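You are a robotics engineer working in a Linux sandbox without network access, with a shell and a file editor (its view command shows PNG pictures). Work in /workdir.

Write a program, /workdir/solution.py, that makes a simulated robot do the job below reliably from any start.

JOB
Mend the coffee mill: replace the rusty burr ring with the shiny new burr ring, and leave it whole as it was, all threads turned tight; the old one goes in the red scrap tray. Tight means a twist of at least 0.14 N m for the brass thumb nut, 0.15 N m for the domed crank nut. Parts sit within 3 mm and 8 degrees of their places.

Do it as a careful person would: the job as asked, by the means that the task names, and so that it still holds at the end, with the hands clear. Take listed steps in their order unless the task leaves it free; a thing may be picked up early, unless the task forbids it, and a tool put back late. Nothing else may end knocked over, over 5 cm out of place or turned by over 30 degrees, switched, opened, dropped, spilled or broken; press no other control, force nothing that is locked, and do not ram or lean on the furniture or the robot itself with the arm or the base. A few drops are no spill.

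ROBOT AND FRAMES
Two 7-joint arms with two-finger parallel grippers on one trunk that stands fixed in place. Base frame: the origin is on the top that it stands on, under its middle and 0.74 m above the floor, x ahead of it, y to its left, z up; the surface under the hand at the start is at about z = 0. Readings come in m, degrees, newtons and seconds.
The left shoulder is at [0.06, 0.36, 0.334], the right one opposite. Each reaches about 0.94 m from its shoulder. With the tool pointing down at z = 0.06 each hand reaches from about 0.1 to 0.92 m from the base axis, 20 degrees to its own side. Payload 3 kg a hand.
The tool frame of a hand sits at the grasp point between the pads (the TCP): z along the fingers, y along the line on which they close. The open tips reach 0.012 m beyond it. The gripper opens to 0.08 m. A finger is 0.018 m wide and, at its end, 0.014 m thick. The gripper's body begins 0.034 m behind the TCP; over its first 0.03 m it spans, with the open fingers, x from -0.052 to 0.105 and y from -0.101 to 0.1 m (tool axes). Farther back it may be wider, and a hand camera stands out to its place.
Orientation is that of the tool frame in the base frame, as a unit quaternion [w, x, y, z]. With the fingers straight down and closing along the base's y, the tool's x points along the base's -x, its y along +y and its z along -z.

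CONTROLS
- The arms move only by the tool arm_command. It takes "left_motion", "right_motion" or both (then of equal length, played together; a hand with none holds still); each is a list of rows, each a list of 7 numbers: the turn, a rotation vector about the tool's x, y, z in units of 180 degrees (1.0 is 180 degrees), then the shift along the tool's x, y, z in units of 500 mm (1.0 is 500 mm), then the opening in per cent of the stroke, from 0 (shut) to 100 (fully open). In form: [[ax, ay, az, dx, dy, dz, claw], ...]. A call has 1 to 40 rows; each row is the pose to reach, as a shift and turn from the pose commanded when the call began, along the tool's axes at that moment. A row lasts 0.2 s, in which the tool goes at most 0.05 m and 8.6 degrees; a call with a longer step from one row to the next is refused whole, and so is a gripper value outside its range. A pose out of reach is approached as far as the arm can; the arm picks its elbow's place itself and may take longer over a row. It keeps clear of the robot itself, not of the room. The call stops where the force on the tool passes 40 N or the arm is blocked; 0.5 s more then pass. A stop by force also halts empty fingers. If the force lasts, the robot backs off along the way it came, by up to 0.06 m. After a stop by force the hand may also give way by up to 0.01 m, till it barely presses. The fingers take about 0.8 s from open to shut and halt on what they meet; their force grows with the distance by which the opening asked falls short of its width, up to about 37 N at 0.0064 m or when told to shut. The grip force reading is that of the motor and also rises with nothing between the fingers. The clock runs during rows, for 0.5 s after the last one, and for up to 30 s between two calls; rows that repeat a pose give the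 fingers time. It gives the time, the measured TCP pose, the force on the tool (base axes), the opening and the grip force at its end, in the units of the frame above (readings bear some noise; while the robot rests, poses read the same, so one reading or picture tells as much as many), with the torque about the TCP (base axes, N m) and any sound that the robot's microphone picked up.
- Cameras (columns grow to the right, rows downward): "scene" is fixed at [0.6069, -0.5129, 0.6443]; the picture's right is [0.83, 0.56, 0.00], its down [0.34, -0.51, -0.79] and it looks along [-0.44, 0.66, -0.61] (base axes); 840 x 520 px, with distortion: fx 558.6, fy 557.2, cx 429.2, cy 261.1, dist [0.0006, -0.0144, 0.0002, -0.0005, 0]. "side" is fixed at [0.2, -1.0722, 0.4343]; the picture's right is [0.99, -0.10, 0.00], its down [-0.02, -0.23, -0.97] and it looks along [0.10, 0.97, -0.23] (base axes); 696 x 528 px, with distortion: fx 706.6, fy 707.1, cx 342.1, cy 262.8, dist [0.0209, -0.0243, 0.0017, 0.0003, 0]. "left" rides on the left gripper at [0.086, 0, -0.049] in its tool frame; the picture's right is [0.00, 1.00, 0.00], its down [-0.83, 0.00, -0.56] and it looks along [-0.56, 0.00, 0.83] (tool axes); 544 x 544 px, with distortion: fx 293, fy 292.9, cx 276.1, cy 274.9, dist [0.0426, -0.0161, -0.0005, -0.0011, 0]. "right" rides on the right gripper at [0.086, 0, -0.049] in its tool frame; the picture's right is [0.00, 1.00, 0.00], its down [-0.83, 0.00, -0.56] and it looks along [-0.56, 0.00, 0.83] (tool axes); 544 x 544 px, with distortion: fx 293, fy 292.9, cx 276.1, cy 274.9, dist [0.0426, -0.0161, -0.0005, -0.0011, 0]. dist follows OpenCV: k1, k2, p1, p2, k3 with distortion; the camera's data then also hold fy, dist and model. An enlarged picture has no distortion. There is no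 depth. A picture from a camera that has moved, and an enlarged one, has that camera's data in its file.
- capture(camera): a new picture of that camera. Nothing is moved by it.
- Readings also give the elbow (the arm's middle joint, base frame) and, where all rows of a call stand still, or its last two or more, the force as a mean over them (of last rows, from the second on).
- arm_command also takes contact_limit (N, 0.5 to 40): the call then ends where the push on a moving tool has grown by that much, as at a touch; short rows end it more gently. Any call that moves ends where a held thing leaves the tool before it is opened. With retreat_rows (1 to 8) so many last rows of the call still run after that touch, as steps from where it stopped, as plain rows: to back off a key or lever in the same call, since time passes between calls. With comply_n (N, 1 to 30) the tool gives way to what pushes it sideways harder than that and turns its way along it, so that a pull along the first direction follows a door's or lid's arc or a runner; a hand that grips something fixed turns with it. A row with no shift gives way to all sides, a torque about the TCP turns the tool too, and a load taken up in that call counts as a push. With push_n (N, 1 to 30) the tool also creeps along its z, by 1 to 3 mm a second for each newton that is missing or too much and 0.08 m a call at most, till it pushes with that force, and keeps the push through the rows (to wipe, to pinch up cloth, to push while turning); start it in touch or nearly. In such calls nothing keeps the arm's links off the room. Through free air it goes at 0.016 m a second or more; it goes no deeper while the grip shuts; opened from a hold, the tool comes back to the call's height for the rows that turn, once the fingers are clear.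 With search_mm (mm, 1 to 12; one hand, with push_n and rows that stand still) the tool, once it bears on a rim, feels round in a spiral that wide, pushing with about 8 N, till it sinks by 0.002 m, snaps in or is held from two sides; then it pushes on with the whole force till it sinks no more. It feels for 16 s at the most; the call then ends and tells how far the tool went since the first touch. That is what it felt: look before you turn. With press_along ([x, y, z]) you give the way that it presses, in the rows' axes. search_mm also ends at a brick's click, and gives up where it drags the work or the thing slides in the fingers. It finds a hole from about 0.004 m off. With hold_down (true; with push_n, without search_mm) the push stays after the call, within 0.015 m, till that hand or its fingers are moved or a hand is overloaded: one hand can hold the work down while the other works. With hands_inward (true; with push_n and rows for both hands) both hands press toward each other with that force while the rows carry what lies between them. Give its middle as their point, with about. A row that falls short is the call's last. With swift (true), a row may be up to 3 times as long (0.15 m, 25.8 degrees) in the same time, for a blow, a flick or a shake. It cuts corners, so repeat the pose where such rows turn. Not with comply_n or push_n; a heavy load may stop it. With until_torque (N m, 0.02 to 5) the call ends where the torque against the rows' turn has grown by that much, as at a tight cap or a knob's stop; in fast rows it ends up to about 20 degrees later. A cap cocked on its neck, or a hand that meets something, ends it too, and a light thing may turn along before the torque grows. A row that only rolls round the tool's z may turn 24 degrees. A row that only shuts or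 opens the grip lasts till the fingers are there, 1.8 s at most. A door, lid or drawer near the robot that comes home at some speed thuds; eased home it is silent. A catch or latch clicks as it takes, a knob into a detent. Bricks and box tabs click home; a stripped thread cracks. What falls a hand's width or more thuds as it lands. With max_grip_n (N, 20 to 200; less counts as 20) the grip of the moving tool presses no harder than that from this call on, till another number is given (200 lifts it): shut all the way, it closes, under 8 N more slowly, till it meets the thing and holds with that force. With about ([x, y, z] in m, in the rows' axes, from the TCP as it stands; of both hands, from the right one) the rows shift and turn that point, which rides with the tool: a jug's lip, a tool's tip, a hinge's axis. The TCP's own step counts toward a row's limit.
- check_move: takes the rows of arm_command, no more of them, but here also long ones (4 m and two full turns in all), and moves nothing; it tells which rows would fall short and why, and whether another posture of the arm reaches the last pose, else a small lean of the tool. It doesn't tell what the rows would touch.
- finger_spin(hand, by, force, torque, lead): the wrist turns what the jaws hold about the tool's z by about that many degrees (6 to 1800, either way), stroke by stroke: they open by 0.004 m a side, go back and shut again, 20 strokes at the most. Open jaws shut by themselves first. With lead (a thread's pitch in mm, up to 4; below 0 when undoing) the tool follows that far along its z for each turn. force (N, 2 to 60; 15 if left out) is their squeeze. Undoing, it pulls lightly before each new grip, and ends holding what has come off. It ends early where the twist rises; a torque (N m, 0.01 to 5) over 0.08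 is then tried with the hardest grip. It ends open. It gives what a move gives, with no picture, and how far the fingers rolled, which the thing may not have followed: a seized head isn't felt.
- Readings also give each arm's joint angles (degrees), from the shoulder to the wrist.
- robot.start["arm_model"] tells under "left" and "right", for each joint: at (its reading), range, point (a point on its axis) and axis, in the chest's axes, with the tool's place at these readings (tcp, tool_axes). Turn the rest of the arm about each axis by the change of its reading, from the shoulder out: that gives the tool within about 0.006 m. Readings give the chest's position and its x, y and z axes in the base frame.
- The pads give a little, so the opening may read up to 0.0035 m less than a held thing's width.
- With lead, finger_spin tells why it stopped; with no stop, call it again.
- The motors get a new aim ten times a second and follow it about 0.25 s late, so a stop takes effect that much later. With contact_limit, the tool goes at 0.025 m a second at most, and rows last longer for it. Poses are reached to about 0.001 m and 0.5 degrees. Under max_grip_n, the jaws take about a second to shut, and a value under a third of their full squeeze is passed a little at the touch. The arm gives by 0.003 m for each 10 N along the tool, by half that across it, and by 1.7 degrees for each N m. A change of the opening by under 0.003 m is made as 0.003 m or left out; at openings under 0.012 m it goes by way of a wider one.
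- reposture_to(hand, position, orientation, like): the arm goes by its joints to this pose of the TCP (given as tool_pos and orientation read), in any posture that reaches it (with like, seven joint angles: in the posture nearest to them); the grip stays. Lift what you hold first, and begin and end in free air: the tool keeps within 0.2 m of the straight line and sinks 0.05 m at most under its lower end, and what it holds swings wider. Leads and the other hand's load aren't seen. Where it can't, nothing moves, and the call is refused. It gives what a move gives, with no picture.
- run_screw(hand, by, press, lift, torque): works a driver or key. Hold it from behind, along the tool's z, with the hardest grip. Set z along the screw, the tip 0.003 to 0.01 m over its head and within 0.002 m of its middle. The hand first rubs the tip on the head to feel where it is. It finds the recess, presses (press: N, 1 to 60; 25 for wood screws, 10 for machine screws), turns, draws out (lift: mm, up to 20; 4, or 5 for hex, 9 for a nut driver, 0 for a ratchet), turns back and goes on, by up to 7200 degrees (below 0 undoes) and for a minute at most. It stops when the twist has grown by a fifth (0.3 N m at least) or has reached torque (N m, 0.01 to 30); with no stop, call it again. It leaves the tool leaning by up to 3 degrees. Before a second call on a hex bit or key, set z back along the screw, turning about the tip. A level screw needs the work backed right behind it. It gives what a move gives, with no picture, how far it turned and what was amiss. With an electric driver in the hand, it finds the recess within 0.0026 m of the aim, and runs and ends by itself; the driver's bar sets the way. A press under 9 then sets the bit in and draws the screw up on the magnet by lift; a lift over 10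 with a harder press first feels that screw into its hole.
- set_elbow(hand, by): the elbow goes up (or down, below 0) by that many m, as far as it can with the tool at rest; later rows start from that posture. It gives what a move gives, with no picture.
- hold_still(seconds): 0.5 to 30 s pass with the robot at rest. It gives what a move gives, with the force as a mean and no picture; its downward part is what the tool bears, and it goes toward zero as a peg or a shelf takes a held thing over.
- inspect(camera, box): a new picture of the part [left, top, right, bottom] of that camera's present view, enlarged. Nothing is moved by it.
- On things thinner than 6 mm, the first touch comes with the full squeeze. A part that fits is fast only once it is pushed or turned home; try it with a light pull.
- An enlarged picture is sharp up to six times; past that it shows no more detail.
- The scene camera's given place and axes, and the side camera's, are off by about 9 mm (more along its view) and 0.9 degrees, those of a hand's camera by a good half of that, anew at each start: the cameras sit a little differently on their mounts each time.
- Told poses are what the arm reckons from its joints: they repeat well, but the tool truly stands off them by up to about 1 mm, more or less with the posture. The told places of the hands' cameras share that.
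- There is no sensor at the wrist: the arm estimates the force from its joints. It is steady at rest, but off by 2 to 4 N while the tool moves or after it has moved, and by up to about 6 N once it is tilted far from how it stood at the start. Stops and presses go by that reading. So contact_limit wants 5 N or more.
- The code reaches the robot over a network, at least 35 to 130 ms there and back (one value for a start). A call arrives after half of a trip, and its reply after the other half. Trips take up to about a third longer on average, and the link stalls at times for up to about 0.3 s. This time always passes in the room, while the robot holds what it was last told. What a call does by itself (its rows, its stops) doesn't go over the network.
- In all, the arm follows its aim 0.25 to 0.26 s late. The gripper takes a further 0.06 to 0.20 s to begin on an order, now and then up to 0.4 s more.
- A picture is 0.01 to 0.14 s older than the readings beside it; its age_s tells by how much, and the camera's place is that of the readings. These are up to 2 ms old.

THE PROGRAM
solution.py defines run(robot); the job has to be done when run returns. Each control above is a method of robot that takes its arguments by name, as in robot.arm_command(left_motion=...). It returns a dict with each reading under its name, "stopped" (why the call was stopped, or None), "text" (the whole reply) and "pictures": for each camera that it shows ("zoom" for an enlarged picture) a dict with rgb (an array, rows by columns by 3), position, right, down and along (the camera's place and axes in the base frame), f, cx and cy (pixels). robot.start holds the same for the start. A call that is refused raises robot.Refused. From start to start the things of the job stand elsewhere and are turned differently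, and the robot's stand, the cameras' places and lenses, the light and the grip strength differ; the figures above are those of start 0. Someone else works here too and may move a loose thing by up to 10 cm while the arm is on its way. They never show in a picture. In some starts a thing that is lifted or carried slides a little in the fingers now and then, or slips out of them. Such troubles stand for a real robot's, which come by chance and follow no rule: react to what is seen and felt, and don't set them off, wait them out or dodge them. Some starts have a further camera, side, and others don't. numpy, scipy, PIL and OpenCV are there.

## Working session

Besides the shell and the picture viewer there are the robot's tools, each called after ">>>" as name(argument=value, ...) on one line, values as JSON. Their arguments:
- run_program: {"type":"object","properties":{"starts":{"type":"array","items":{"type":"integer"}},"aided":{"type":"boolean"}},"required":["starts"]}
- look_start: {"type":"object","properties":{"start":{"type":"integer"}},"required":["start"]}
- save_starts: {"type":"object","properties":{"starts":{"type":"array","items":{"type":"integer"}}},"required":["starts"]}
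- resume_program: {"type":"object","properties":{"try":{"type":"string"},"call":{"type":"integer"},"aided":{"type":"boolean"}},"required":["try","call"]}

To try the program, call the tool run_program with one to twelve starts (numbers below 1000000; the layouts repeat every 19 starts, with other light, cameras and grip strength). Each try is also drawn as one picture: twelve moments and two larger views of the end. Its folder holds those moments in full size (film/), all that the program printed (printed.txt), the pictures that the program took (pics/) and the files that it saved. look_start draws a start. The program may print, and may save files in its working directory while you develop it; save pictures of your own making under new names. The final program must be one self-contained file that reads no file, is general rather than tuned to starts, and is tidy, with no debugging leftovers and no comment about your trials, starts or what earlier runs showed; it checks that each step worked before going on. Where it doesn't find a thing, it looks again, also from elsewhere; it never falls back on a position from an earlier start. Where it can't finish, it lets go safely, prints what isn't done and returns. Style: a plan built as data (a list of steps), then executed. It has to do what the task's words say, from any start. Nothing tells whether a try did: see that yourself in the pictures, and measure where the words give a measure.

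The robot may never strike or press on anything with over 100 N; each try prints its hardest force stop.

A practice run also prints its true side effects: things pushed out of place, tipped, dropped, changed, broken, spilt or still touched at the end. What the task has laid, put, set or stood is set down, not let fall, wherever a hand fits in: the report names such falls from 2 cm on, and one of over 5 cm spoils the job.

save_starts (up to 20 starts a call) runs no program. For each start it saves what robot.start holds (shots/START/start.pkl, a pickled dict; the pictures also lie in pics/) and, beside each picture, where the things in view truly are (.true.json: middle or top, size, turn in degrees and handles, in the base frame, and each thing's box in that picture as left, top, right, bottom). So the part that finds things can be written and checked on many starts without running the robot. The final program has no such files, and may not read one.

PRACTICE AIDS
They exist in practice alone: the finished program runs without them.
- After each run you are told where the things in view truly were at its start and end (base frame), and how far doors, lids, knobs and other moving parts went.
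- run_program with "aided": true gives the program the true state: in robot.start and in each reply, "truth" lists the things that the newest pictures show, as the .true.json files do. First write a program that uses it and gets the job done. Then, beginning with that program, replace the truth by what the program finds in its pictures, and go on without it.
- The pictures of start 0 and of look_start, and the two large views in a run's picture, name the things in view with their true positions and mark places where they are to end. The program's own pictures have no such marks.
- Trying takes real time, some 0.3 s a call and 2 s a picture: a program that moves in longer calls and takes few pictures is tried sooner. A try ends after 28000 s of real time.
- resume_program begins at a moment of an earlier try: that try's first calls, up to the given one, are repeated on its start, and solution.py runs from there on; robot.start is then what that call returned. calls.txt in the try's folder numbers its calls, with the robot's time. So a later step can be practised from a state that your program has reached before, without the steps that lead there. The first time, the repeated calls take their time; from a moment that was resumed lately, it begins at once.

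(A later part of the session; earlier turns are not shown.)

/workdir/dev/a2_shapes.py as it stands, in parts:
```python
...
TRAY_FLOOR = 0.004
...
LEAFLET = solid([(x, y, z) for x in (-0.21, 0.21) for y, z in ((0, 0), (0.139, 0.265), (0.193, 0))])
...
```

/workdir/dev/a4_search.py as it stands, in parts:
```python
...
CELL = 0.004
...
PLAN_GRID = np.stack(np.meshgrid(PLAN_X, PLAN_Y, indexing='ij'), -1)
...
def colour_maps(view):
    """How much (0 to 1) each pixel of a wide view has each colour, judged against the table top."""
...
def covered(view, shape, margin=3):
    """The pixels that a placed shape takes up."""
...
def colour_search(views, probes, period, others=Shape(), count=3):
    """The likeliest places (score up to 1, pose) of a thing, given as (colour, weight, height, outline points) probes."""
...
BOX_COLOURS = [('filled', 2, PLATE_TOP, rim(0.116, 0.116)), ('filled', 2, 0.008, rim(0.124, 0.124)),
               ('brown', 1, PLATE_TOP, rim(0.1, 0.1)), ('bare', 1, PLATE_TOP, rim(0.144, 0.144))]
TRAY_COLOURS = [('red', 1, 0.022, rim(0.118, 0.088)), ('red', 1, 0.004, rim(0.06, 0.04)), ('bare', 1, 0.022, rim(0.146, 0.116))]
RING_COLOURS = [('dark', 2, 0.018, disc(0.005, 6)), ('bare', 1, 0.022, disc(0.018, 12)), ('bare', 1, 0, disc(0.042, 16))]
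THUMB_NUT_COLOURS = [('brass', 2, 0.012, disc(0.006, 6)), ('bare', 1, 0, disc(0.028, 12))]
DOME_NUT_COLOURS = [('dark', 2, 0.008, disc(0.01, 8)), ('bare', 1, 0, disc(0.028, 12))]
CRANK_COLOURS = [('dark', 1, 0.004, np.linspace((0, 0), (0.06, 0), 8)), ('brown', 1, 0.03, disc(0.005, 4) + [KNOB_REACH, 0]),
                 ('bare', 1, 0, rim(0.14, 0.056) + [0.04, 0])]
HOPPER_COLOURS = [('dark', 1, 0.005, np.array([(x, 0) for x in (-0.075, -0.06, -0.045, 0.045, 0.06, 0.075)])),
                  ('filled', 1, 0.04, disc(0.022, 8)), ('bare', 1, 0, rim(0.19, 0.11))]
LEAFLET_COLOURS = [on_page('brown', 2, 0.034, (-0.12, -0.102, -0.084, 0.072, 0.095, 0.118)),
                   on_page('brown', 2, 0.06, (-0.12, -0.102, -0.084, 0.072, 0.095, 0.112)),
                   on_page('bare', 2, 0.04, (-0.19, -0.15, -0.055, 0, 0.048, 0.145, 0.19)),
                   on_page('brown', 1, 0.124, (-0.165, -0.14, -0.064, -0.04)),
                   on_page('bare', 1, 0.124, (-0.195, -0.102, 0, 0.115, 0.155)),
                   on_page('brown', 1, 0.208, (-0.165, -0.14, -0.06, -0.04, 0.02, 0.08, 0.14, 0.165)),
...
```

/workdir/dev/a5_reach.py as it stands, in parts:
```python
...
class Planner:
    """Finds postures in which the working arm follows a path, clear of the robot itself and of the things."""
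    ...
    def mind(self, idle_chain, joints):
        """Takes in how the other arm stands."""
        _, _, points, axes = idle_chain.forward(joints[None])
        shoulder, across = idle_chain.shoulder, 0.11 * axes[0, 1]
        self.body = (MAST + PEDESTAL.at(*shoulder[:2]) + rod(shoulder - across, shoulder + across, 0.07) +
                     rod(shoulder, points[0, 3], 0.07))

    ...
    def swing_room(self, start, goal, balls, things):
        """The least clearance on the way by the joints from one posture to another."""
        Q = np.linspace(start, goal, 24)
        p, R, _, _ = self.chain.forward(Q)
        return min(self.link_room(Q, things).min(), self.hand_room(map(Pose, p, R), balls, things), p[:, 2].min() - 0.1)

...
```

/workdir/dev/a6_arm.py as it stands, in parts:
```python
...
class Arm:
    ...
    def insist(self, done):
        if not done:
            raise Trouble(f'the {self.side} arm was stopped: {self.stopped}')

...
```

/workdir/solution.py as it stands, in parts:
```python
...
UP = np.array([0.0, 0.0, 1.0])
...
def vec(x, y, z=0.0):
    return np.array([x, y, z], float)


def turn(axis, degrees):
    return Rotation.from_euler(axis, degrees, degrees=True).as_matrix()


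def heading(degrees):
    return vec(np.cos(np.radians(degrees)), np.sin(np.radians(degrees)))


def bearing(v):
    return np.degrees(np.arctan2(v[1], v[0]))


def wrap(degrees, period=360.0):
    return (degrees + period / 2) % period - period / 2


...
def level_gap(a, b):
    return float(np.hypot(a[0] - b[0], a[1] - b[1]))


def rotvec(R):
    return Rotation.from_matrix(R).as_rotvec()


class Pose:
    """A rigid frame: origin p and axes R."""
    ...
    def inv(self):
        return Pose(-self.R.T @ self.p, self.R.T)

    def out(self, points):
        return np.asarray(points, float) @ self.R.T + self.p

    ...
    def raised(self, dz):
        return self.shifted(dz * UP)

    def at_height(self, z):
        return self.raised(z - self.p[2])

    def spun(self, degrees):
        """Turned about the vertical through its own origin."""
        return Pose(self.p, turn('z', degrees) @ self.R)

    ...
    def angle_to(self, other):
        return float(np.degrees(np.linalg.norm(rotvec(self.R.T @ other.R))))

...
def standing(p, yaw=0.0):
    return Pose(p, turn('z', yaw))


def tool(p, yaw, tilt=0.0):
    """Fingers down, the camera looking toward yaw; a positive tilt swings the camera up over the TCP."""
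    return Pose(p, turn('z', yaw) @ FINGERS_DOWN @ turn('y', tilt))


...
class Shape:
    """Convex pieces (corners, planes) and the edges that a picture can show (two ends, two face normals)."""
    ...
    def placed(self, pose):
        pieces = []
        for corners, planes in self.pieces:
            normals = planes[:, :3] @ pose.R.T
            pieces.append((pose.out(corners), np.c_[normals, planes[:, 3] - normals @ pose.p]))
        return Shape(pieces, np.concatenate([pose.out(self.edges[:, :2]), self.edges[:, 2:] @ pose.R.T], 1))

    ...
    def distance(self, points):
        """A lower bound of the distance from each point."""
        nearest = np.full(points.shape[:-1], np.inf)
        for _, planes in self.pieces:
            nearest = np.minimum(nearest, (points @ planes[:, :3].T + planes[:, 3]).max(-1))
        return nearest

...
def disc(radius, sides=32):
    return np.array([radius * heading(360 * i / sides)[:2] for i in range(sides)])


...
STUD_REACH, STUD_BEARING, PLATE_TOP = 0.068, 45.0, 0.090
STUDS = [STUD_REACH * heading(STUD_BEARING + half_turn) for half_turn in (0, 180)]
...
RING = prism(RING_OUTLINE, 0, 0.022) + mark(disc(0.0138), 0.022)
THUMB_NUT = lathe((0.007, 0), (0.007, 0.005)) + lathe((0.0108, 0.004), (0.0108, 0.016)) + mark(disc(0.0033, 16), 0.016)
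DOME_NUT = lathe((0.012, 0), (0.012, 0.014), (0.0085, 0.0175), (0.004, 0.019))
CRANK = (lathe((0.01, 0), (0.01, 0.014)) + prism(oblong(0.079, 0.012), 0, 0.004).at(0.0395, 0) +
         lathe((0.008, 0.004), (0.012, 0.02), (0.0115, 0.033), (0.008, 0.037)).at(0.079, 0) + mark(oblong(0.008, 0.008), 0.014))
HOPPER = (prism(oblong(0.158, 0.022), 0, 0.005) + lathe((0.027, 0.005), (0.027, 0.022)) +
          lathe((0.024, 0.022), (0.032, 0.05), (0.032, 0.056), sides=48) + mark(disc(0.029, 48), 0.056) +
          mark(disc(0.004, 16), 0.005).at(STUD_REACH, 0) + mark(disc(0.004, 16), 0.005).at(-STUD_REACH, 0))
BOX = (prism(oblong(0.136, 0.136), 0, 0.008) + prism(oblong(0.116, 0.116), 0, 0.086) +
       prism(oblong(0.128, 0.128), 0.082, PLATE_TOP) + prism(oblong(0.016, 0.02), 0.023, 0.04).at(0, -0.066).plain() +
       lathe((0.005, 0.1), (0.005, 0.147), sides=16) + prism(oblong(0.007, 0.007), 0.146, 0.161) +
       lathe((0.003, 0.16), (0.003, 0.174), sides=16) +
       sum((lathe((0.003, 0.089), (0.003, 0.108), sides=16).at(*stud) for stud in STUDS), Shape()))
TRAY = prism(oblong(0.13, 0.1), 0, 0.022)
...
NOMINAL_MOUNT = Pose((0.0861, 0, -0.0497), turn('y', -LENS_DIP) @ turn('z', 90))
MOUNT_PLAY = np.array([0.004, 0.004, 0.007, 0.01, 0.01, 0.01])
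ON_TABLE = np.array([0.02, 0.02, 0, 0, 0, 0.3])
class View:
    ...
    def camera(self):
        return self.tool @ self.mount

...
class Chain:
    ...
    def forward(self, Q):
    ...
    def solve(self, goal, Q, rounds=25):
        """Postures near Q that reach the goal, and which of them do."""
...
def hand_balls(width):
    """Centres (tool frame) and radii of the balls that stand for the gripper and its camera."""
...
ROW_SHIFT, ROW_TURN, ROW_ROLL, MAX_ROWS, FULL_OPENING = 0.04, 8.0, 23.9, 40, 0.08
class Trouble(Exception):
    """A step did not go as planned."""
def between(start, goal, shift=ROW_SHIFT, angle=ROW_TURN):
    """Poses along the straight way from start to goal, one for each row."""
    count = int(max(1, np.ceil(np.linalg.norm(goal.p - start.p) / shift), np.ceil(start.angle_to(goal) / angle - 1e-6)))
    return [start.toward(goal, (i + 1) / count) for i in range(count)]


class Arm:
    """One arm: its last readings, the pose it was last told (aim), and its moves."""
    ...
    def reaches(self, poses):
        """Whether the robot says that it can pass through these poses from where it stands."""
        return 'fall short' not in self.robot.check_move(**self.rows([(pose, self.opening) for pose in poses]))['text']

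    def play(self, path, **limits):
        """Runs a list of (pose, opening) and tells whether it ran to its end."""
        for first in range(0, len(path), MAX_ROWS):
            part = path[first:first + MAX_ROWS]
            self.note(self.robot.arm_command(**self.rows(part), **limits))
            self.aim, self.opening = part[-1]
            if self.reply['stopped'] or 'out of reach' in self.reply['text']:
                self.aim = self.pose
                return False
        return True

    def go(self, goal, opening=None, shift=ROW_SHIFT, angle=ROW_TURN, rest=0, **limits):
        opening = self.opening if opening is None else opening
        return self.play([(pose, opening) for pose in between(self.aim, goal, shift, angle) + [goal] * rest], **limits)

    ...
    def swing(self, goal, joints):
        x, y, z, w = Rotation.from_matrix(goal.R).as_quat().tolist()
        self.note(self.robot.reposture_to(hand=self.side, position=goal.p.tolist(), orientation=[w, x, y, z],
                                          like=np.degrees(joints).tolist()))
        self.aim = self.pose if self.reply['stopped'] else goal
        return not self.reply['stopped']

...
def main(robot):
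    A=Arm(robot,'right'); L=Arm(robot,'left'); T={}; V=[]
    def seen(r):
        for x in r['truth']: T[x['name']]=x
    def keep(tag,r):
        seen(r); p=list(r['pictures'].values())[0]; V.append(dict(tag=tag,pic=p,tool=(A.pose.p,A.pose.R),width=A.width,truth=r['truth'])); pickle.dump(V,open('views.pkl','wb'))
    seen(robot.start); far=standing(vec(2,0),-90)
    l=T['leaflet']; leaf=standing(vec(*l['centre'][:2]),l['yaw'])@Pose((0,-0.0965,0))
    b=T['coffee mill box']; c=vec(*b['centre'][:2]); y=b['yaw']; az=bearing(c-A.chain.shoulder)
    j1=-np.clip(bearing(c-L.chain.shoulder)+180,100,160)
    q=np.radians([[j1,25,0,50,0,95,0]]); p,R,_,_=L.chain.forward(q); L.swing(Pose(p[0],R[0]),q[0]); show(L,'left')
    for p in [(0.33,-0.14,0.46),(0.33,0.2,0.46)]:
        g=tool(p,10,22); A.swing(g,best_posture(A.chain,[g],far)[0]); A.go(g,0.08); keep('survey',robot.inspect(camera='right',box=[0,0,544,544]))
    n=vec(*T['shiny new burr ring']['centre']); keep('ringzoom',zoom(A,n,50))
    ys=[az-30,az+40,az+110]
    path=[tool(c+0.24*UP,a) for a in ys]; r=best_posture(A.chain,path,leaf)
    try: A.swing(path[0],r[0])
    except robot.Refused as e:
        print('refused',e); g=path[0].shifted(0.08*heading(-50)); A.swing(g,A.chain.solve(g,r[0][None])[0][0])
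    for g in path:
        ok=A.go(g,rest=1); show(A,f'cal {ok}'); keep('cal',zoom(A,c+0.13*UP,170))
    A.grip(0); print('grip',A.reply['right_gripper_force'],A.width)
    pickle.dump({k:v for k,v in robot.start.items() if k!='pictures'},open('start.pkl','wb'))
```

```bash
cd /workdir; cat > dev/a7_things.py <<'E'


# ---------------------------------------------------------------- the things of the job

PITCH, THREAD_LENGTH = 0.001, 0.006

# hold: the tool in the part's frame; fits: whether the part can go into the mill in this grip
Grip = namedtuple('Grip', 'hold width fits', defaults=[True])
# twist: what counts as tight (N m); sectors: (lowest, highest) tool yaws in the mill's frame that leave room for strokes
Thread = namedtuple('Thread', 'twist sectors')
# period: the turn after which it looks the same (0: round); spins: the turns that leave it as good as it was;
# entry: how far over its seat it is clear of the spindle or stud
Kind = namedtuple('Kind', 'shape colours period spins grips entry thread', defaults=[(0,), (), 0.0, None])

ANY_SPIN = range(0, 360, 15)
RING_KIND = Kind(RING, RING_COLOURS, 180, (0, 180),
                 [Grip(tool(vec(0.006, 0, 0.024), 0, 45), 0.036), Grip(tool(0.016 * UP, 0), 0.036, False)] +
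                 [Grip(tool(0.016 * UP, yaw), 0.044, False) for yaw in (45, 75, 105, 135)], 0.096)
HOPPER_KIND = Kind(HOPPER, HOPPER_COLOURS, 180, (0,), [Grip(tool(0.055 * UP, yaw), 0.0638) for yaw in ANY_SPIN], 0.089)
CRANK_KIND = Kind(CRANK, CRANK_COLOURS, 360, (0,),
                  [Grip(tool(0.014 * UP, yaw), 0.0193) for yaw in (180, 0, 165, 195, 15, -15)], 0.032)
THUMB_NUT_KIND = Kind(THUMB_NUT, THUMB_NUT_COLOURS, 0, ANY_SPIN, [Grip(tool(0.019 * UP, 0), 0.0209)], 0.018, Thread(
    0.14, [(middle + low, middle + high) for middle in (STUD_BEARING, STUD_BEARING + 180)
           for low, high in product(np.linspace(-47.5, 47.5, 5), repeat=2) if low < high]))
DOME_NUT_KIND = Kind(DOME_NUT, DOME_NUT_COLOURS, 0, ANY_SPIN, [Grip(tool(0.0133 * UP, 0), 0.023)], 0.018, Thread(
    0.15, [(low, low + span) for span in (167, 119, 71, 47) for low in range(0, 360, 20)]))


class Thing:
    """A thing on the table, or a part with its seat in the mill's frame."""

    def __init__(self, name, kind, seat=None, fitted=False):
        self.name, self.kind, self.seat, self.fitted = name, kind, seat, fitted
        self.pose, self.known, self.rise = None, False, 0.0
        corners = kind.shape.corners
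        self.middle = (corners.min(0) + corners.max(0)) / 2
        self.radius = np.linalg.norm(corners - self.middle, axis=1).max()


class Scene:
    """Where the things are believed to be."""

    def __init__(self):
        self.mill = Thing('coffee mill', Kind(BOX, BOX_COLOURS, 90))
        self.tray = Thing('scrap tray', Kind(TRAY, TRAY_COLOURS, 180))
        self.leaflet = Thing('leaflet', Kind(LEAFLET, LEAFLET_COLOURS, 360))
        parts = [Thing('domed nut', DOME_NUT_KIND, standing(0.161 * UP), True),
                 Thing('crank', CRANK_KIND, standing(0.147 * UP), True),
                 Thing('first thumb nut', THUMB_NUT_KIND, standing(STUDS[0] + 0.095 * UP), True),
                 Thing('second thumb nut', THUMB_NUT_KIND, standing(STUDS[1] + 0.095 * UP), True),
                 Thing('hopper', HOPPER_KIND, standing(PLATE_TOP * UP, STUD_BEARING), True),
                 Thing('rusty burr ring', RING_KIND._replace(colours=RUSTY_RING_COLOURS), standing(0.082 * UP), True),
                 Thing('new burr ring', RING_KIND, standing(0.082 * UP))]
        self.things = {thing.name: thing for thing in [self.mill, self.tray, self.leaflet] + parts}

    def pose(self, thing):
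        return self.mill.pose @ thing.seat.raised(thing.rise) if thing.fitted else thing.pose

    def shape(self, thing, without=None):
        """A thing's shape in its own frame; the mill's takes in the parts that are on it."""
        parts = [part for part in self.things.values() if part.fitted and thing is self.mill and part is not without]
        return sum((part.kind.shape.placed(part.seat.raised(part.rise)) for part in parts), thing.kind.shape)

    def bulk(self, *without):
        """All that stands on the table but for some things."""
        return sum((self.shape(thing).placed(thing.pose) for thing in self.things.values()
                    if thing.pose and not thing.fitted and thing not in without), Shape())
E
python3 - <<'E'
s=open('/workdir/dev/a4_search.py').read()
s=s.replace("THUMB_NUT_COLOURS =","RUSTY_RING_COLOURS = [('filled', 1, 0.022, disc(0.018, 12)), ('brown', 1, 0.022, disc(0.018, 12)), ('bare', 1, 0, disc(0.042, 16))]\nTHUMB_NUT_COLOURS =")
open('/workdir/dev/a4_search.py','w').write(s)
E
cat > dev/a8_worker.py <<'E'


# ---------------------------------------------------------------- moving about and looking

TRAVEL_HEIGHT, OVERVIEW_HEIGHT, HOVER = 0.26, 0.46, 0.06
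OVERVIEW_PLACES = [vec(0.27, -0.15), vec(0.27, 0.19), vec(0.42, 0.0), vec(0.2, 0.03), vec(0.4, 0.36), vec(0.42, -0.36)]
GOOD_COLOUR, GOOD_MATCH = 0.7, 0.42
ROUND_ON_TABLE = ON_TABLE * [1, 1, 1, 1, 1, 0]
IN_FINGERS = np.array([0.004, 0.0005, 0.004, 0.01, 0.15, 0.03])

# inside: the part in the tool's frame; seen: where a picture put it against that, just after it was gripped
Load = namedtuple('Load', 'part grip inside seen')


class Worker:
    """The right arm with its camera: it gets about the table and keeps the scene up to date."""

    def __init__(self, robot):
        self.arm, self.idle = Arm(robot, 'right'), Arm(robot, 'left')
        self.scene, self.planner = Scene(), Planner(self.arm.chain)
        self.load, self.overviews, self.bare = None, [], np.zeros(PLAN_GRID.shape[:2], bool)

    def balls(self, width=None):
        load = self.load.part.kind.shape.placed(self.load.inside) if self.load else Shape()
        return hand_balls(self.arm.width if width is None else width, load)

    def stow_idle_arm(self, away):
        """Folds the left arm up, pointing to a bearing."""
        joints = np.radians([[-np.clip(away, 100, 160), 25, 0, 50, 0, 95, 0]])
        p, R, _, _ = self.idle.chain.forward(joints)
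        self.idle.swing(Pose(p[0], R[0]), joints[0])
        self.planner.mind(self.idle.chain, self.idle.joints)

    def rise(self, height=TRAVEL_HEIGHT):
        if self.arm.aim.p[2] < height - 0.002:
            self.arm.insist(self.arm.go(self.arm.aim.at_height(height)) or self.arm.stopped == 'out of reach')

    def travel(self, route):
        """Goes up, over the things and to the first pose of a route."""
        arm, chain, things = self.arm, self.arm.chain, self.scene.bulk()
        self.rise()
        detours = []
        for aside, height in product((0, 0.08), TRAVEL_HEIGHT + np.array([0, 0.06, 0.12, 0.18])):
            over = route.path[0].at_height(max(height, route.path[0].p[2])).shifted(aside * heading(-50))
            start, up = chain.solve(arm.aim.at_height(max(height, arm.aim.p[2])), arm.joints[None])
            goal, reached = chain.solve(over, route.posture[None])
            if up[0] and reached[0]:
                room = self.planner.swing_room(start[0], goal[0], self.balls(), things)
                detours.append((-min(room, 0.03), len(detours), height, over, goal[0]))
        for _, _, height, over, posture in sorted(detours):
            self.rise(height)
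            if arm.swing(over, posture):
                arm.insist(not arm.stopped)
                return arm.go(route.path[0]) or arm.insist(arm.stopped == 'out of reach')
        return False

    def begin(self, options, width=None, spared=()):
        """Brings the tool to the start of the best of some paths; the hand may come close to the spared things."""
        for _ in range(8):
            routes = self.planner.routes(options, self.balls(width), self.scene.bulk(), self.scene.bulk(*spared))
            if not routes:
                break
            if self.travel(routes[0]) and self.arm.reaches(routes[0].path):
                return routes[0]
            options = [option for option in options if option[1] is not routes[0].path]
        raise Trouble('the hand finds no way there')

    def go_over(self, place):
        """Holds the camera high over a place, looking down."""
        self.begin([(0.004 * abs(yaw - 10) + 0.46 - height, [tool(vec(*place[:2], height) + 0.06 * heading(yaw), yaw, 22)], None)
                    for yaw in range(-80, 131, 30) for height in (OVERVIEW_HEIGHT, 0.38)])
        self.arm.insist(self.arm.go(self.arm.aim, None if self.load else FULL_OPENING))

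    def in_the_way(self, thing=None):
        """All that may hide a thing."""
        load = self.load.part.kind.shape.placed(self.arm.pose @ self.load.inside) if self.load else Shape()
        return self.scene.bulk(thing) + self.planner.body + self.planner.own_pedestal + load

    def look_at(self, thing, pose=None):
        return self.arm.look((pose or self.scene.pose(thing)).out(thing.middle), 1.7 * thing.radius + 0.03)

    def best_match(self, thing, views, guesses, reach):
        shape, others = self.scene.shape(thing), self.in_the_way(thing)
        freedom = ON_TABLE if thing.kind.period else ROUND_ON_TABLE
        pose, _ = max((match(views, shape, guess, freedom, reach, others) for guess in guesses), key=lambda found: found[1])
        return match(views, shape, pose, freedom, 0.002, others)

    def guesses(self, thing):
        """Places in the overviews that have a thing's colours."""
        period = 0 if thing.radius < 0.04 else thing.kind.period
        found = colour_search(self.overviews, thing.kind.colours, period, self.in_the_way(thing))
        return [guess for score, guess in found if score > GOOD_COLOUR]

    def identify(self, thing, guess):
        """Looks closely at a place and notes the thing's pose if it is there."""
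        self.go_over(guess.p)
        period = thing.kind.period
        spins = range(0, period, 20) if 0 < period and thing.radius < 0.04 else range(0, 360, period or 360)
        pose, support = self.best_match(thing, [self.look_at(thing, guess)], [guess.spun(spin) for spin in spins], 0.007)
        if support > GOOD_MATCH:
            if thing.pose and period == 180:
                pose = pose.spun(wrap(pose.yaw - thing.pose.yaw, period) - wrap(pose.yaw - thing.pose.yaw))
            thing.pose, thing.known = pose, True
        return thing.known

    def find(self, thing, afresh=True):
        """Searches for a thing: over the place where it last was, then from other places."""
        thing.known = False
        if afresh:
            self.overviews = []
        for place in [None] * (not afresh) + ([thing.pose.p] if thing.pose else []) + OVERVIEW_PLACES:
            if place is not None:
                self.go_over(place)
                self.overviews.append(self.arm.look())
            if any(self.identify(thing, guess) for guess in self.guesses(thing)):
                return
        raise Trouble(f'the {thing.name} was not found')

    def measure(self, thing, poses):
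        """Looks at a thing from some poses and notes where exactly it is; it has to be about where it was believed."""
        views = []
        for pose in poses:
            self.arm.insist(self.arm.go(pose, rest=1))
            views.append(self.look_at(thing))
        pose, support = self.best_match(thing, views, [thing.pose], 0.005)
        if support < GOOD_MATCH + 0.1:
            shifted = [thing.pose.shifted(0.007 * heading(way)).spun(spin) for way in range(0, 360, 90) for spin in (-6, 6)]
            pose, support = self.best_match(thing, views, [pose] + shifted, 0.007)
        thing.known = support > GOOD_MATCH
        if not thing.known:
            raise Trouble(f'the {thing.name} is not where it was')
        moved = level_gap(pose.p, thing.pose.p) > 0.012 or pose.angle_to(thing.pose) > 12
        thing.pose = pose
        if moved:
            raise Trouble(f'the {thing.name} has moved')

    def calibrate(self):
        """Finds how the camera sits on the hand from three views of the whole mill."""
        arm, mill, views = self.arm, self.scene.mill, []
        facing = bearing(mill.pose.p - arm.chain.shoulder)
        route = self.begin([(0.002 * abs(first + 30) + 0.01 * (70 - step) + 2 * (height - 0.24),
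                             [tool(mill.pose.p + height * UP, facing + first + i * step) for i in range(3)], None)
                            for first in range(-90, 61, 30) for step in (70, 50) for height in (0.24, 0.29)])
        for pose in route.path:
            arm.insist(arm.go(pose, rest=1))
            views.append(arm.look(mill.pose.p + 0.12 * UP, 0.23))
        for shift in [0 * UP] + [reach * heading(way) for reach in (0.008, 0.016) for way in range(0, 360, 60)]:
            pose = mill.pose.shifted(shift)
            for view in views:
                view.mount = NOMINAL_MOUNT
            for reach in (0.024, 0.012, 0.004):
                pose, support = match(views, self.scene.shape(mill), pose, ON_TABLE, reach, mount_play=MOUNT_PLAY)
            if support > 0.5:
                mill.pose, arm.mount = pose, views[0].mount
                return
        mill.known = False
        raise Trouble('the camera could not be set up on the mill')

    def survey(self):
        """Puts the left arm away, finds the things and sets up the camera."""
        scene = self.scene
        if not self.overviews:
            self.idle.go(self.idle.aim.raised(0.06))
            self.rise(0.44)
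            self.stow_idle_arm(140)
        self.overviews = []
        for place in OVERVIEW_PLACES:
            self.go_over(place)
            self.overviews.append(self.arm.look())
            for thing in (scene.mill, scene.leaflet):
                thing.pose = (self.guesses(thing) or [None])[0]
            if len(self.overviews) > 1 and scene.mill.pose and scene.leaflet.pose:
                break
        self.find(scene.mill, afresh=False)
        self.stow_idle_arm(bearing(scene.mill.pose.p - self.idle.chain.shoulder) + 180)
        self.calibrate()
        for view in self.overviews:
            view.mount = self.arm.mount
            bare = (colour_maps(view)['bare'] > 0.5) & ~covered(view, view.fingers)
            pixels = view.pixels(np.dstack([PLAN_GRID, np.zeros(self.bare.shape)])).astype(np.float32)
            self.bare |= cv2.remap(bare.astype(np.uint8), pixels, None, cv2.INTER_NEAREST) > 0
        scene.leaflet.pose = (self.guesses(scene.leaflet) or [scene.leaflet.pose])[0]
        self.find(scene.tray, afresh=False)
        self.find(scene.things['new burr ring'], afresh=False)
E
cat > dev/a9_mender.py <<'E'


# ---------------------------------------------------------------- handling the parts

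SIDE_LOOKS = ((0, 60), (0.02, -60), (0.3, 0))
STROKE_GAP = 0.009
ARM_GIVE = 1.7  # degrees for each N m
CRANK_LEAD = 7.0  # degrees against the way in which the domed nut drags the crank


def upright(pose):
    return pose.tilt > 170


def table_options(place, spins, grips, looking=True):
    """Ways to a part that stands, or is to stand, at a place on the table; the choice is (spin, grip, looks)."""
    options = []
    for spin, grip in product(spins, grips):
        down = place.spun(spin) @ grip.hold
        top, hover = down.at_height(TRAVEL_HEIGHT), down.raised(HOVER)
        for drawback, side in SIDE_LOOKS if looking and upright(down) else [(0, 0)]:
            looks = [hover.spun(side)] * bool(side) + [hover]
            options.append((drawback + 0.8 * (not grip.fits), [top.spun(side), *looks, down, top], (spin, grip, looks)))
    return options


class Mender(Worker):
    """Takes parts off the mill and puts them back. Each action goes on from whatever state the part is in."""

    def mill_options(self, part, grips, undoing):
        """Ways to a part's seat; the choice is (spin, grip, looks, sweep of a stroke)."""
        mill, thread, options = self.scene.mill.pose, part.kind.thread, []
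        turns = [(spin, 0) for spin in part.kind.spins]
        if thread:
            turns = [(low, high - low) if undoing else (high, low - high) for low, high in thread.sectors]
        widest = max(abs(sweep) for _, sweep in turns) or 1
        for (spin, sweep), grip in product(turns, grips):
            down = mill @ part.seat.spun(spin) @ grip.hold
            top = down.at_height(TRAVEL_HEIGHT)
            over = top.shifted(-mill.R @ part.seat.p * [1, 1, 0])
            for drawback, side in SIDE_LOOKS if upright(down) else [(0, 0)]:
                looks = [over.spun(side)] * bool(side) + [over]
                options.append((drawback + 0.9 * bool(sweep) * (1 - abs(sweep) / widest),
                                [*looks, top, down, down.spun(sweep)], (spin, grip, looks, sweep)))
        return options

    def go_to_seat(self, part, grips, undoing):
        """Measures the mill and goes over a part's seat. Gives the seat as it is to be met, the grip and the sweep."""
        mill = self.scene.mill
        if not mill.known:
            self.find(mill)
        spin, grip, looks, sweep = self.begin(self.mill_options(part, grips, undoing), grips[0].width, [mill]).choice
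        self.measure(mill, looks)
        return mill.pose @ part.seat.spun(spin), grip, sweep

    # ---- the fingers

    def close_on(self, part, grip, pose):
        """Goes down round a part that has this pose and shuts the fingers on it."""
        arm, down = self.arm, pose @ grip.hold
        opening = grip.width + (STROKE_GAP if part.fitted and part.kind.thread else 0.018)
        arm.insist(arm.go(down.at_height(max(arm.aim.p[2], down.p[2])), opening))
        arm.insist(arm.go(down.raised(min(HOVER, arm.aim.p[2] - down.p[2]))))
        arm.insist(arm.go(down, shift=0.005, rest=1, contact_limit=12))
        arm.insist(arm.grip(0))
        if abs(arm.width - grip.width) > 0.003:
            (self.scene.mill if part.fitted else part).known = False
            raise Trouble(f'the fingers missed the {part.name}')

    def take_up(self, part, grip, pose):
        """Notes that the part, which has this pose, is now in the fingers."""
        inside = self.arm.pose.inv() @ pose
        inside = Pose(inside.p * [1, 0, 1], grip.hold.inv().R)
        part.fitted, part.pose, self.load = False, None, Load(part, grip, inside, None)
        self.load = self.load._replace(seen=self.seen_in_fingers(Pose(0 * UP)))

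    def seen_in_fingers(self, guess):
        """How a picture shows the held part displaced, in the tool's frame."""
        part, _, inside, _ = self.load
        view = self.look_at(part, self.arm.pose @ inside)
        pose, _ = match([view], part.kind.shape.placed(inside), view.tool @ guess, IN_FINGERS, 0.003, self.scene.bulk())
        return view.tool.inv() @ pose

    def check_load(self):
        """Allows for a slide of the part in the fingers."""
        part, grip, inside, seen = self.load
        self.seen_in_fingers(seen)
        if abs(self.arm.width - grip.width) > 0.003:
            raise Trouble(f'the {part.name} is not held as it was')

    def lower(self, goal):
        """Goes down slowly, a little past the goal; tells whether the goal was reached."""
        arm = self.arm
        arm.go(goal.raised(-0.0007), shift=0.0018, rest=1, contact_limit=9)
        if arm.stopped and arm.pose.p[2] > goal.p[2] + 0.0015 and arm.force[2] < 7:
            arm.go(goal.raised(-0.0007), shift=0.0018, rest=1, contact_limit=12)
        return arm.pose.p[2] < goal.p[2] + 0.0015

    def let_go(self, gap=0.014):
        part, grip, inside, _ = self.load
        pose, self.load = self.arm.pose @ inside, None
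        part.pose, part.known = standing(pose.p, pose.yaw), True
        self.arm.grip(grip.width + gap)

    # ---- threads

    def stroke(self, nut, now, start, steps):
        """Rows that open the fingers, go back to start, shut, and turn the nut by these steps along its thread."""
        gap, begin = nut.kind.grips[0].width + STROKE_GAP, start.raised(nut.rise)
        rows = [(pose, gap) for pose in [now] + between(now, begin, ROW_SHIFT, ROW_ROLL)] + [(begin, 0)]
        for angle, step in zip(np.cumsum(steps), steps):
            nut.rise = float(np.clip(nut.rise + PITCH * step / 360, 0, THREAD_LENGTH))
            rows.append((start.spun(angle).raised(nut.rise), 0))
        return rows

    def spin(self, nut, start, sweep, turns):
        """Turns a free-running nut, stroke by stroke, and ends holding it."""
        arm, count = self.arm, int(np.ceil(abs(sweep) / ROW_ROLL))
        strokes, per_call = int(round(360 * turns / abs(sweep))), MAX_ROWS // (2 * count + 3)
        for first in range(0, strokes, per_call):
            rows = []
            for _ in range(min(per_call, strokes - first)):
                rows += self.stroke(nut, rows[-1][0] if rows else arm.aim, start, [sweep / count] * count + [0])
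            arm.insist(arm.play(rows))
            if abs(arm.width - nut.kind.grips[0].width) > 0.003:
                raise Trouble(f'the fingers lost the {nut.name}')

    def unscrew(self, nut, start, sweep):
        """Undoes a nut till a light pull lifts it."""
        arm = self.arm
        for turns in [(THREAD_LENGTH - nut.rise) / PITCH + 0.7] + [0.75] * 4:
            self.spin(nut, start, sweep, turns)
            held = arm.aim
            arm.insist(arm.go(held.raised(0.004), shift=0.001, rest=2))
            if arm.sag > -0.002 and arm.force[2] > -7:
                return arm.insist(arm.go(held, rest=1))
            arm.insist(arm.go(held, shift=0.002))
        raise Trouble(f'the {nut.name} does not come off')

    def twist(self, nut, start, angle):
        """Tightens by one stroke that ends slowly, and gives the twist (N m) that lets off as the fingers open."""
        arm = self.arm
        arm.insist(arm.play(self.stroke(nut, arm.aim, start, -angle * np.array([0.42, 0.26, 0.14, 0.08, 0.05, 0.05]))))
        torque, yaw = arm.torque[2], arm.pose.yaw
        arm.insist(arm.grip(nut.kind.grips[0].width + STROKE_GAP))
        return (torque - arm.torque[2] + wrap(yaw - arm.pose.yaw) / ARM_GIVE) / 2

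    def screw_down(self, nut, start, sweep):
        """Runs a nut down its thread and tightens it till the fingers slip on it."""
        self.spin(nut, start, sweep, max(nut.rise / PITCH - 0.55, 0))
        turned, twists = 0, []
        while turned < 900 and len(twists) < 5:
            angle = 24 if twists else min(abs(sweep), 48)
            twist = self.twist(nut, start, angle)
            turned, twists = turned + angle, twists + [twist] if twist > 0.09 else []
            if len(twists) > 1 and np.mean(twists[-2:]) > nut.kind.thread.twist + 0.01:
                return
        raise Trouble(f'the {nut.name} does not get tight')

    # ---- taking and placing

    def take_off(self, part):
        arm = self.arm
        seat, grip, sweep = self.go_to_seat(part, [grip for grip in part.kind.grips if grip.fits], True)
        self.close_on(part, grip, seat.raised(part.rise))
        if part.kind.thread:
            self.unscrew(part, seat @ grip.hold, sweep)
        self.take_up(part, grip, seat.spun(sweep).raised(part.rise))
        arm.insist(arm.go(arm.aim.raised(0.016), shift=0.002, contact_limit=14))
        arm.insist(arm.go((seat @ grip.hold).raised(part.kind.entry + 0.01), shift=0.008))

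    def usable_grips(self, part):
        """The grips in which a part can be brought to its seat."""
        scene = self.scene
        return [grip for grip in part.kind.grips if grip.fits and self.planner.routes(
            self.mill_options(part, [grip], False), hand_balls(grip.width), scene.bulk(part), scene.bulk(part, scene.mill))]

    def pick_up(self, part, grips):
        if not part.known:
            self.find(part)
        spin, grip, looks = self.begin(table_options(part.pose, part.kind.spins, grips), grips[0].width + 0.018, [part]).choice
        self.arm.insist(self.arm.grip(grip.width + 0.018))
        self.measure(part, looks)
        self.close_on(part, grip, part.pose.spun(spin))
        self.take_up(part, grip, part.pose.spun(spin))
        self.arm.insist(self.arm.go(self.arm.aim.raised(0.03), shift=0.01))

    def free_places(self, part):
        """Places on the bare table, handy for the arm and away from other things, best first."""
        scene, cells = self.scene, np.dstack([PLAN_GRID, np.full(self.bare.shape, 0.015)])[::4, ::4]
        room = cv2.distanceTransform(self.bare.astype(np.uint8), cv2.DIST_L2, 5)[::4, ::4] * CELL
        room = np.minimum(room, (self.planner.body + self.planner.own_pedestal).distance(cells) - 0.06)
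        for thing in scene.things.values():
            if thing.pose and not thing.fitted:
                margin = 0.05 if thing is scene.mill or thing.kind is RING_KIND or thing is scene.tray else 0
                room = np.minimum(room, thing.kind.shape.placed(thing.pose).distance(cells) - margin)
        reach = np.linalg.norm((cells - self.arm.chain.shoulder)[..., :2], axis=2)
        merit = (np.minimum(room - part.radius, 0.05) - 0.05 * room - np.maximum(np.abs(reach - 0.5) - 0.12, 0) -
                 (room < part.radius + 0.01))
        places = []
        while len(places) < 8 and merit.max() > -0.5:
            places.append(cells[np.unravel_index(merit.argmax(), merit.shape)] * [1, 1, 0])
            merit[np.linalg.norm(cells - places[-1], axis=2) < 0.05] = -1
        return places

    def set_down(self, options):
        """Stands the held part at the best of some (drawback, path, place) options."""
        arm, part = self.arm, self.load.part
        place = self.begin(options, self.load.grip.width + 0.014).choice
        self.check_load()
        goal = place @ self.load.inside.inv()
        arm.insist(arm.go(goal.at_height(arm.aim.p[2])))
        arm.insist(arm.go(goal.raised(HOVER)))
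        arm.insist(arm.go(goal.raised(0.012), shift=0.005, contact_limit=10))
        if not self.lower(goal) and arm.pose.p[2] > goal.p[2] + 0.008:
            raise Trouble(f'something is in the way under the {part.name}')
        self.let_go()
        part.pose = part.pose.at_height(place.p[2])
        self.measure(part, [arm.aim.raised(HOVER)])

    def placings(self, places, drawback=0.0):
        """Options for standing the held part with its middle at one of these points."""
        part, options = self.load.part, []
        for (rank, point), yaw in product(enumerate(places), range(0, 360, 30)):
            place = standing(point - turn('z', yaw) @ part.middle * [1, 1, 0], yaw)
            down = place @ self.load.inside.inv()
            handy = abs(wrap(down.yaw + 180 - bearing(point - self.arm.chain.shoulder) - 30))
            options.append((drawback + 0.05 * rank + 0.001 * handy, [down.at_height(TRAVEL_HEIGHT), down.raised(0.003)], place))
        return options

    def park(self):
        """Stands the held part on the table where it can be taken again in a grip that fits the mill."""
        part, grip = self.load.part, self.load.grip
        options = self.placings(self.free_places(part))
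        if not grip.fits:
            things, grips = self.scene.bulk(), [grip for grip in part.kind.grips if grip.fits]
            options = [option for option in options if self.planner.routes(
                table_options(option[2], part.kind.spins, grips), hand_balls(grips[0].width + 0.018), things, things)]
        self.set_down(options)

    def insert(self, part):
        """Lowers the held part onto its seat, or a nut onto the start of its thread."""
        arm = self.arm
        seat, _, sweep = self.go_to_seat(part, [self.load.grip], False)
        self.check_load()
        rise = THREAD_LENGTH if part.kind.thread else 0
        goal = seat.raised(rise) @ self.load.inside.inv()
        arm.insist(arm.go(goal.at_height(arm.aim.p[2])))
        arm.insist(arm.go(goal.raised(part.kind.entry - rise), shift=0.02))
        offsets = [0 * UP] + [0.0009 * heading(way) for way in range(0, 360, 60)] + [0.0018 * heading(way) for way in range(15, 360, 30)]
        for offset in offsets:
            arm.insist(arm.go(goal.shifted(offset).at_height(arm.aim.p[2])))
            if self.lower(goal.shifted(offset)):
                part.rise = rise
                return seat.shifted(offset), sweep
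            arm.insist(arm.go(arm.pose.raised(0.003), shift=0.002))
        raise Trouble(f'the {part.name} does not go home')

    def confirm(self, part):
        """Makes sure by a picture that a part sits in its place on the mill."""
        arm, scene, mill = self.arm, self.scene, self.scene.mill
        self.rise()
        arm.go(arm.aim.shifted((mill.pose.p - arm.aim.p) * [1, 1, 0] * upright(arm.aim)), rest=1)
        view = self.look_at(mill)
        mill.pose, _ = self.best_match(mill, [view], [mill.pose], 0.006)
        freedom = np.array([0.001, 0.001, 0.004, 0.05, 0.05, 0.2 * bool(part.kind.period)])
        pose, support = match([view], part.kind.shape, scene.pose(part), freedom, 0.004, scene.shape(mill, part).placed(mill.pose))
        return scene.pose(part).inv() @ pose

    # ---- the steps of the plan

    def lay_aside(self, part):
        if part.fitted:
            self.take_off(part)
        if self.load:
            self.park()
        elif not part.known:
            self.find(part)

    def scrap(self, part):
        tray = self.scene.tray
        if part.fitted:
            self.take_off(part)
        elif not self.load:
            self.pick_up(part, part.kind.grips)
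        if not tray.known:
            self.find(tray)
        self.set_down(self.placings([tray.pose.out(vec(x, y, TRAY_FLOOR)) for x, y in ((0, 0), (0.02, 0), (-0.02, 0))]))

    def refit(self, part):
        arm = self.arm
        if not part.fitted:
            for _ in range(3):
                if self.load and self.load.grip.fits:
                    break
                if self.load:
                    self.park()
                usable = self.usable_grips(part)
                self.pick_up(part, usable + [grip for grip in part.kind.grips if not grip.fits])
            seat, sweep = self.insert(part)
            if part.kind is CRANK_KIND:
                arm.insist(arm.go(arm.aim.spun(CRANK_LEAD), rest=1))
            self.let_go(STROKE_GAP if part.kind.thread else 0.016)
            part.fitted = True
        elif part.kind.thread:
            seat, grip, sweep = self.go_to_seat(part, part.kind.grips, False)
            self.close_on(part, grip, seat.raised(part.rise))
        if part.kind.thread:
            start = seat @ part.kind.grips[0].hold
            arm.insist(arm.go(start.raised(part.rise)))
            self.screw_down(part, start, sweep)
            arm.insist(arm.go(start))
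        self.confirm(part)

    def recover(self):
        """After a trouble: finds out whether the fingers still hold their load, and gets the hand up."""
        arm, load = self.arm, self.load
        if load:
            arm.grip(0)
            if abs(arm.width - load.grip.width) > 0.003:
                self.let_go()
                load.part.pose, load.part.known = load.part.pose.at_height(0), False
        else:
            arm.grip(arm.width + STROKE_GAP)
        arm.go(arm.aim.at_height(max(arm.aim.p[2], TRAVEL_HEIGHT)), shift=0.01)


# ---------------------------------------------------------------- the plan

PLAN = [
    ('find the things', Mender.survey, None),
    ('take off the', Mender.lay_aside, 'domed nut'),
    ('take off the', Mender.lay_aside, 'crank'),
    ('take off the', Mender.lay_aside, 'first thumb nut'),
    ('take off the', Mender.lay_aside, 'second thumb nut'),
    ('take off the', Mender.lay_aside, 'hopper'),
    ('scrap the', Mender.scrap, 'rusty burr ring'),
    ('fit the', Mender.refit, 'new burr ring'),
    ('fit the', Mender.refit, 'hopper'),
    ('screw on the', Mender.refit, 'first thumb nut'),
    ('screw on the', Mender.refit, 'second thumb nut'),
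    ('fit the', Mender.refit, 'crank'),
    ('screw on the', Mender.refit, 'domed nut'),
]
ATTEMPTS = 4


def run(robot):
    mender = Mender(robot)
    for index, (words, action, name) in enumerate(PLAN):
        for _ in range(ATTEMPTS):
            try:
                action(mender, *[mender.scene.things[name]] if name else [])
                break
            except Trouble as trouble:
                print(f'{words} {name or ""}: {trouble}')
                mender.recover()
        else:
            print('Not done:', '; '.join(f'{words} {name or ""}' for words, _, name in PLAN[index:]))
            return
    print('The mill is mended.')
E
cat > dev/dbg.py <<'E'


# ---- debugging wrappers (development only)
import builtins,traceback,pickle,time,functools
_print=builtins.print
def log(*a):
    with open('log.txt','a') as f: _print(*a,file=f)
def print(*a): _print(*a); log('PRINT',*a)
_S=dict(calls=0,t=0,truth={},views=[],depth=0,robot=None,mender=None)
def _p(P): return 'None' if P is None else f'({P.p[0]:.4f},{P.p[1]:.4f},{P.p[2]:.4f}|{P.yaw:.1f},{P.tilt:.1f})'
def _d(P): return f'{(P.p*1000).round(1)}{np.degrees(rotvec(P.R)).round(1)}'
_SH={'coffee mill box':'box','shiny new burr ring':'new','rusty burr ring':'rusty','copper hopper':'hopper','mill crank':'crank','brass thumb nut':'thumb','domed crank nut':'dome','red scrap tray':'tray','leaflet':'leaf'}
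class Spy:
    def __init__(s,r): s._r=r; s.start=r.start; s.Refused=r.Refused
    def __getattr__(s,n):
        f=getattr(s._r,n)
        def g(**k):
            try: r=f(**k)
            except s.Refused as e: log('  REFUSED',n,str(e)[:200]); raise
            _S['calls']+=1; _S['t']=r.get('time',_S['t'])
            if n=='check_move':
                if 'fall short' in r['text']: log('  CHECK',r['text'][:260].replace('\n',' '))
                return r
            ex=' | '.join(l for l in r['text'].split('\n') if not l.startswith(('left_','right_','chest','time','head','stops so far'))).split('joints allow')[0]
            if n!='inspect':
                m=k.get('right_motion',[])
                log(f"    #{_S['calls']} t{_S['t']} {n[:3]}{len(m)} p{np.round(r['right_tool_pos'],4).tolist()} F{r['right_ft_force']} Tz{r['right_wrist_torque'][2]} w{r['right_gripper_width']} J{np.round(r['right_joint angles']).astype(int).tolist()}",r['stopped'] or '',ex[:200] if len(ex)>12 else '')
            ch=[]; seen={}
            for x in r.get('truth',[]):
                if x['name'] in _SH:
                    nm=_SH[x['name']]; seen.setdefault(nm,[]).append((x.get('centre'),x.get('yaw'),x.get('tilt')))
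            for nm,v in seen.items():
                if _S['truth'].get(nm)!=v: ch.append(f'{nm}{v}'); _S['truth'][nm]=v
            if ch: log('        T',' '.join(ch))
            return r
        return g
def _wrap(cls,name,pre=None,post=None):
    f=getattr(cls,name)
    @functools.wraps(f)
    def g(s,*a,**k):
        nm=' '.join(x.name for x in a if isinstance(x,Thing))
        if pre: log(f'  {name} {nm}',pre(s,*a,**k) if callable(pre) else '')
        t0=time.process_time(); r=f(s,*a,**k)
        if post: log(f'  ={name} {nm}',post(s,r,*a,**k))
        return r
    setattr(cls,name,g); return g
_look=Arm.look
def look(s,*a,**k):
    v=_look(s,*a,**k); v.no=_S['calls']; _S['views'].append(dict(no=v.no,width=s.width,mount=(s.mount.p,s.mount.R),truth=dict(_S['truth']))); return v
Arm.look=look
_match=match; _M=[]
def match(views,shape,pose,freedom,reach,others=Shape(),mount_play=np.zeros(6)):
    r=_match(views,shape,pose,freedom,reach,others,mount_play); _S['last']=([v.no for v in views],round(r[1],2)); return r
def _state():
    m=_S['mender']; return {n:dict(fitted=t.fitted,rise=t.rise,known=t.known,pose=t.pose and (t.pose.p,t.pose.R)) for n,t in m.scene.things.items()}
def _rec(kind,thing,pose,**k):
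    m=_S['mender']; _M.append(dict(kind=kind,name=thing.name,views=_S['last'][0],support=_S['last'][1],pose=(pose.p,pose.R),state=_state(),load=m.load and (m.load.part.name,m.load.inside.p,m.load.inside.R),**k))
    return ''
_wrap(Worker,'best_match',post=lambda s,r,t,*a:_rec('best',t,r[0])+f"{_p(r[0])} {_S['last']} was {_p(t.pose)}")
_wrap(Worker,'guesses',post=lambda s,r,t:[_p(x) for x in r])
_wrap(Worker,'calibrate',True,post=lambda s,r:f"{_p(s.scene.mill.pose)} {_d(NOMINAL_MOUNT.inv()@s.arm.mount)} {_S['last']}")
_wrap(Worker,'travel',lambda s,r:f'merit {r.merit:.2f} to {_p(r.path[0])} end {_p(r.path[-1])} q{np.degrees(r.posture).round()}')
_wrap(Mender,'seen_in_fingers',post=lambda s,r,g:_rec('hand',s.load.part,r)+f"{s.load.part.name} {_d(r)} {_S['last']}"+(f' slide {_d(r@s.load.seen.inv())}' if s.load.seen else f' inside {(s.load.inside.p*1000).round(1)}'))
_wrap(Mender,'twist',post=lambda s,r,n,st,a:f'{a} -> {r:.3f}')
_wrap(Mender,'lower',post=lambda s,r,g:f'{r} err {((s.arm.pose.p-g.p)*1000).round(1)} F{s.arm.force} {s.load.part.name}')
_wrap(Mender,'confirm',post=lambda s,r,p:f"{_d(r) if isinstance(r,Pose) else r} {_S['last']}")
for _n in ('take_off','pick_up','park','insert','unscrew','screw_down','find','recover'): _wrap(Mender,_n,True)
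def _step(f):
    def g(m,*a):
        _S['mender']=m; log(f"STEP {f.__name__} {a[0].name if a else ''} call {_S['calls']} t{_S['t']}")
        return f(m,*a)
    return g
PLAN=[(w,_step(f),n) for w,f,n in PLAN]
_run=run
def run(robot):
    try: _run(Spy(robot))
    except Exception: print('EXC',traceback.format_exc()[-700:])
    log('END',_S['t'],_S['calls']); pickle.dump(dict(views=_S['views'],matches=_M),open('dbg.pkl','wb'))
E
cat > dev/mk.sh <<'E'
#!/bin/bash
cd /workdir; cat dev/a[0-9]*_*.py > /tmp/final.py
if [ "$1" = final ]; then cp /tmp/final.py solution.py; else cat /tmp/final.py dev/dbg.py $1 > solution.py; fi; python3 -m py_compile solution.py; wc -l solution.py
E
chmod +x dev/mk.sh; dev/mk.sh; python3 -c "
import sys; sys.path.insert(0,'/workdir'); import solution"
```

```text
1369 solution.py
```

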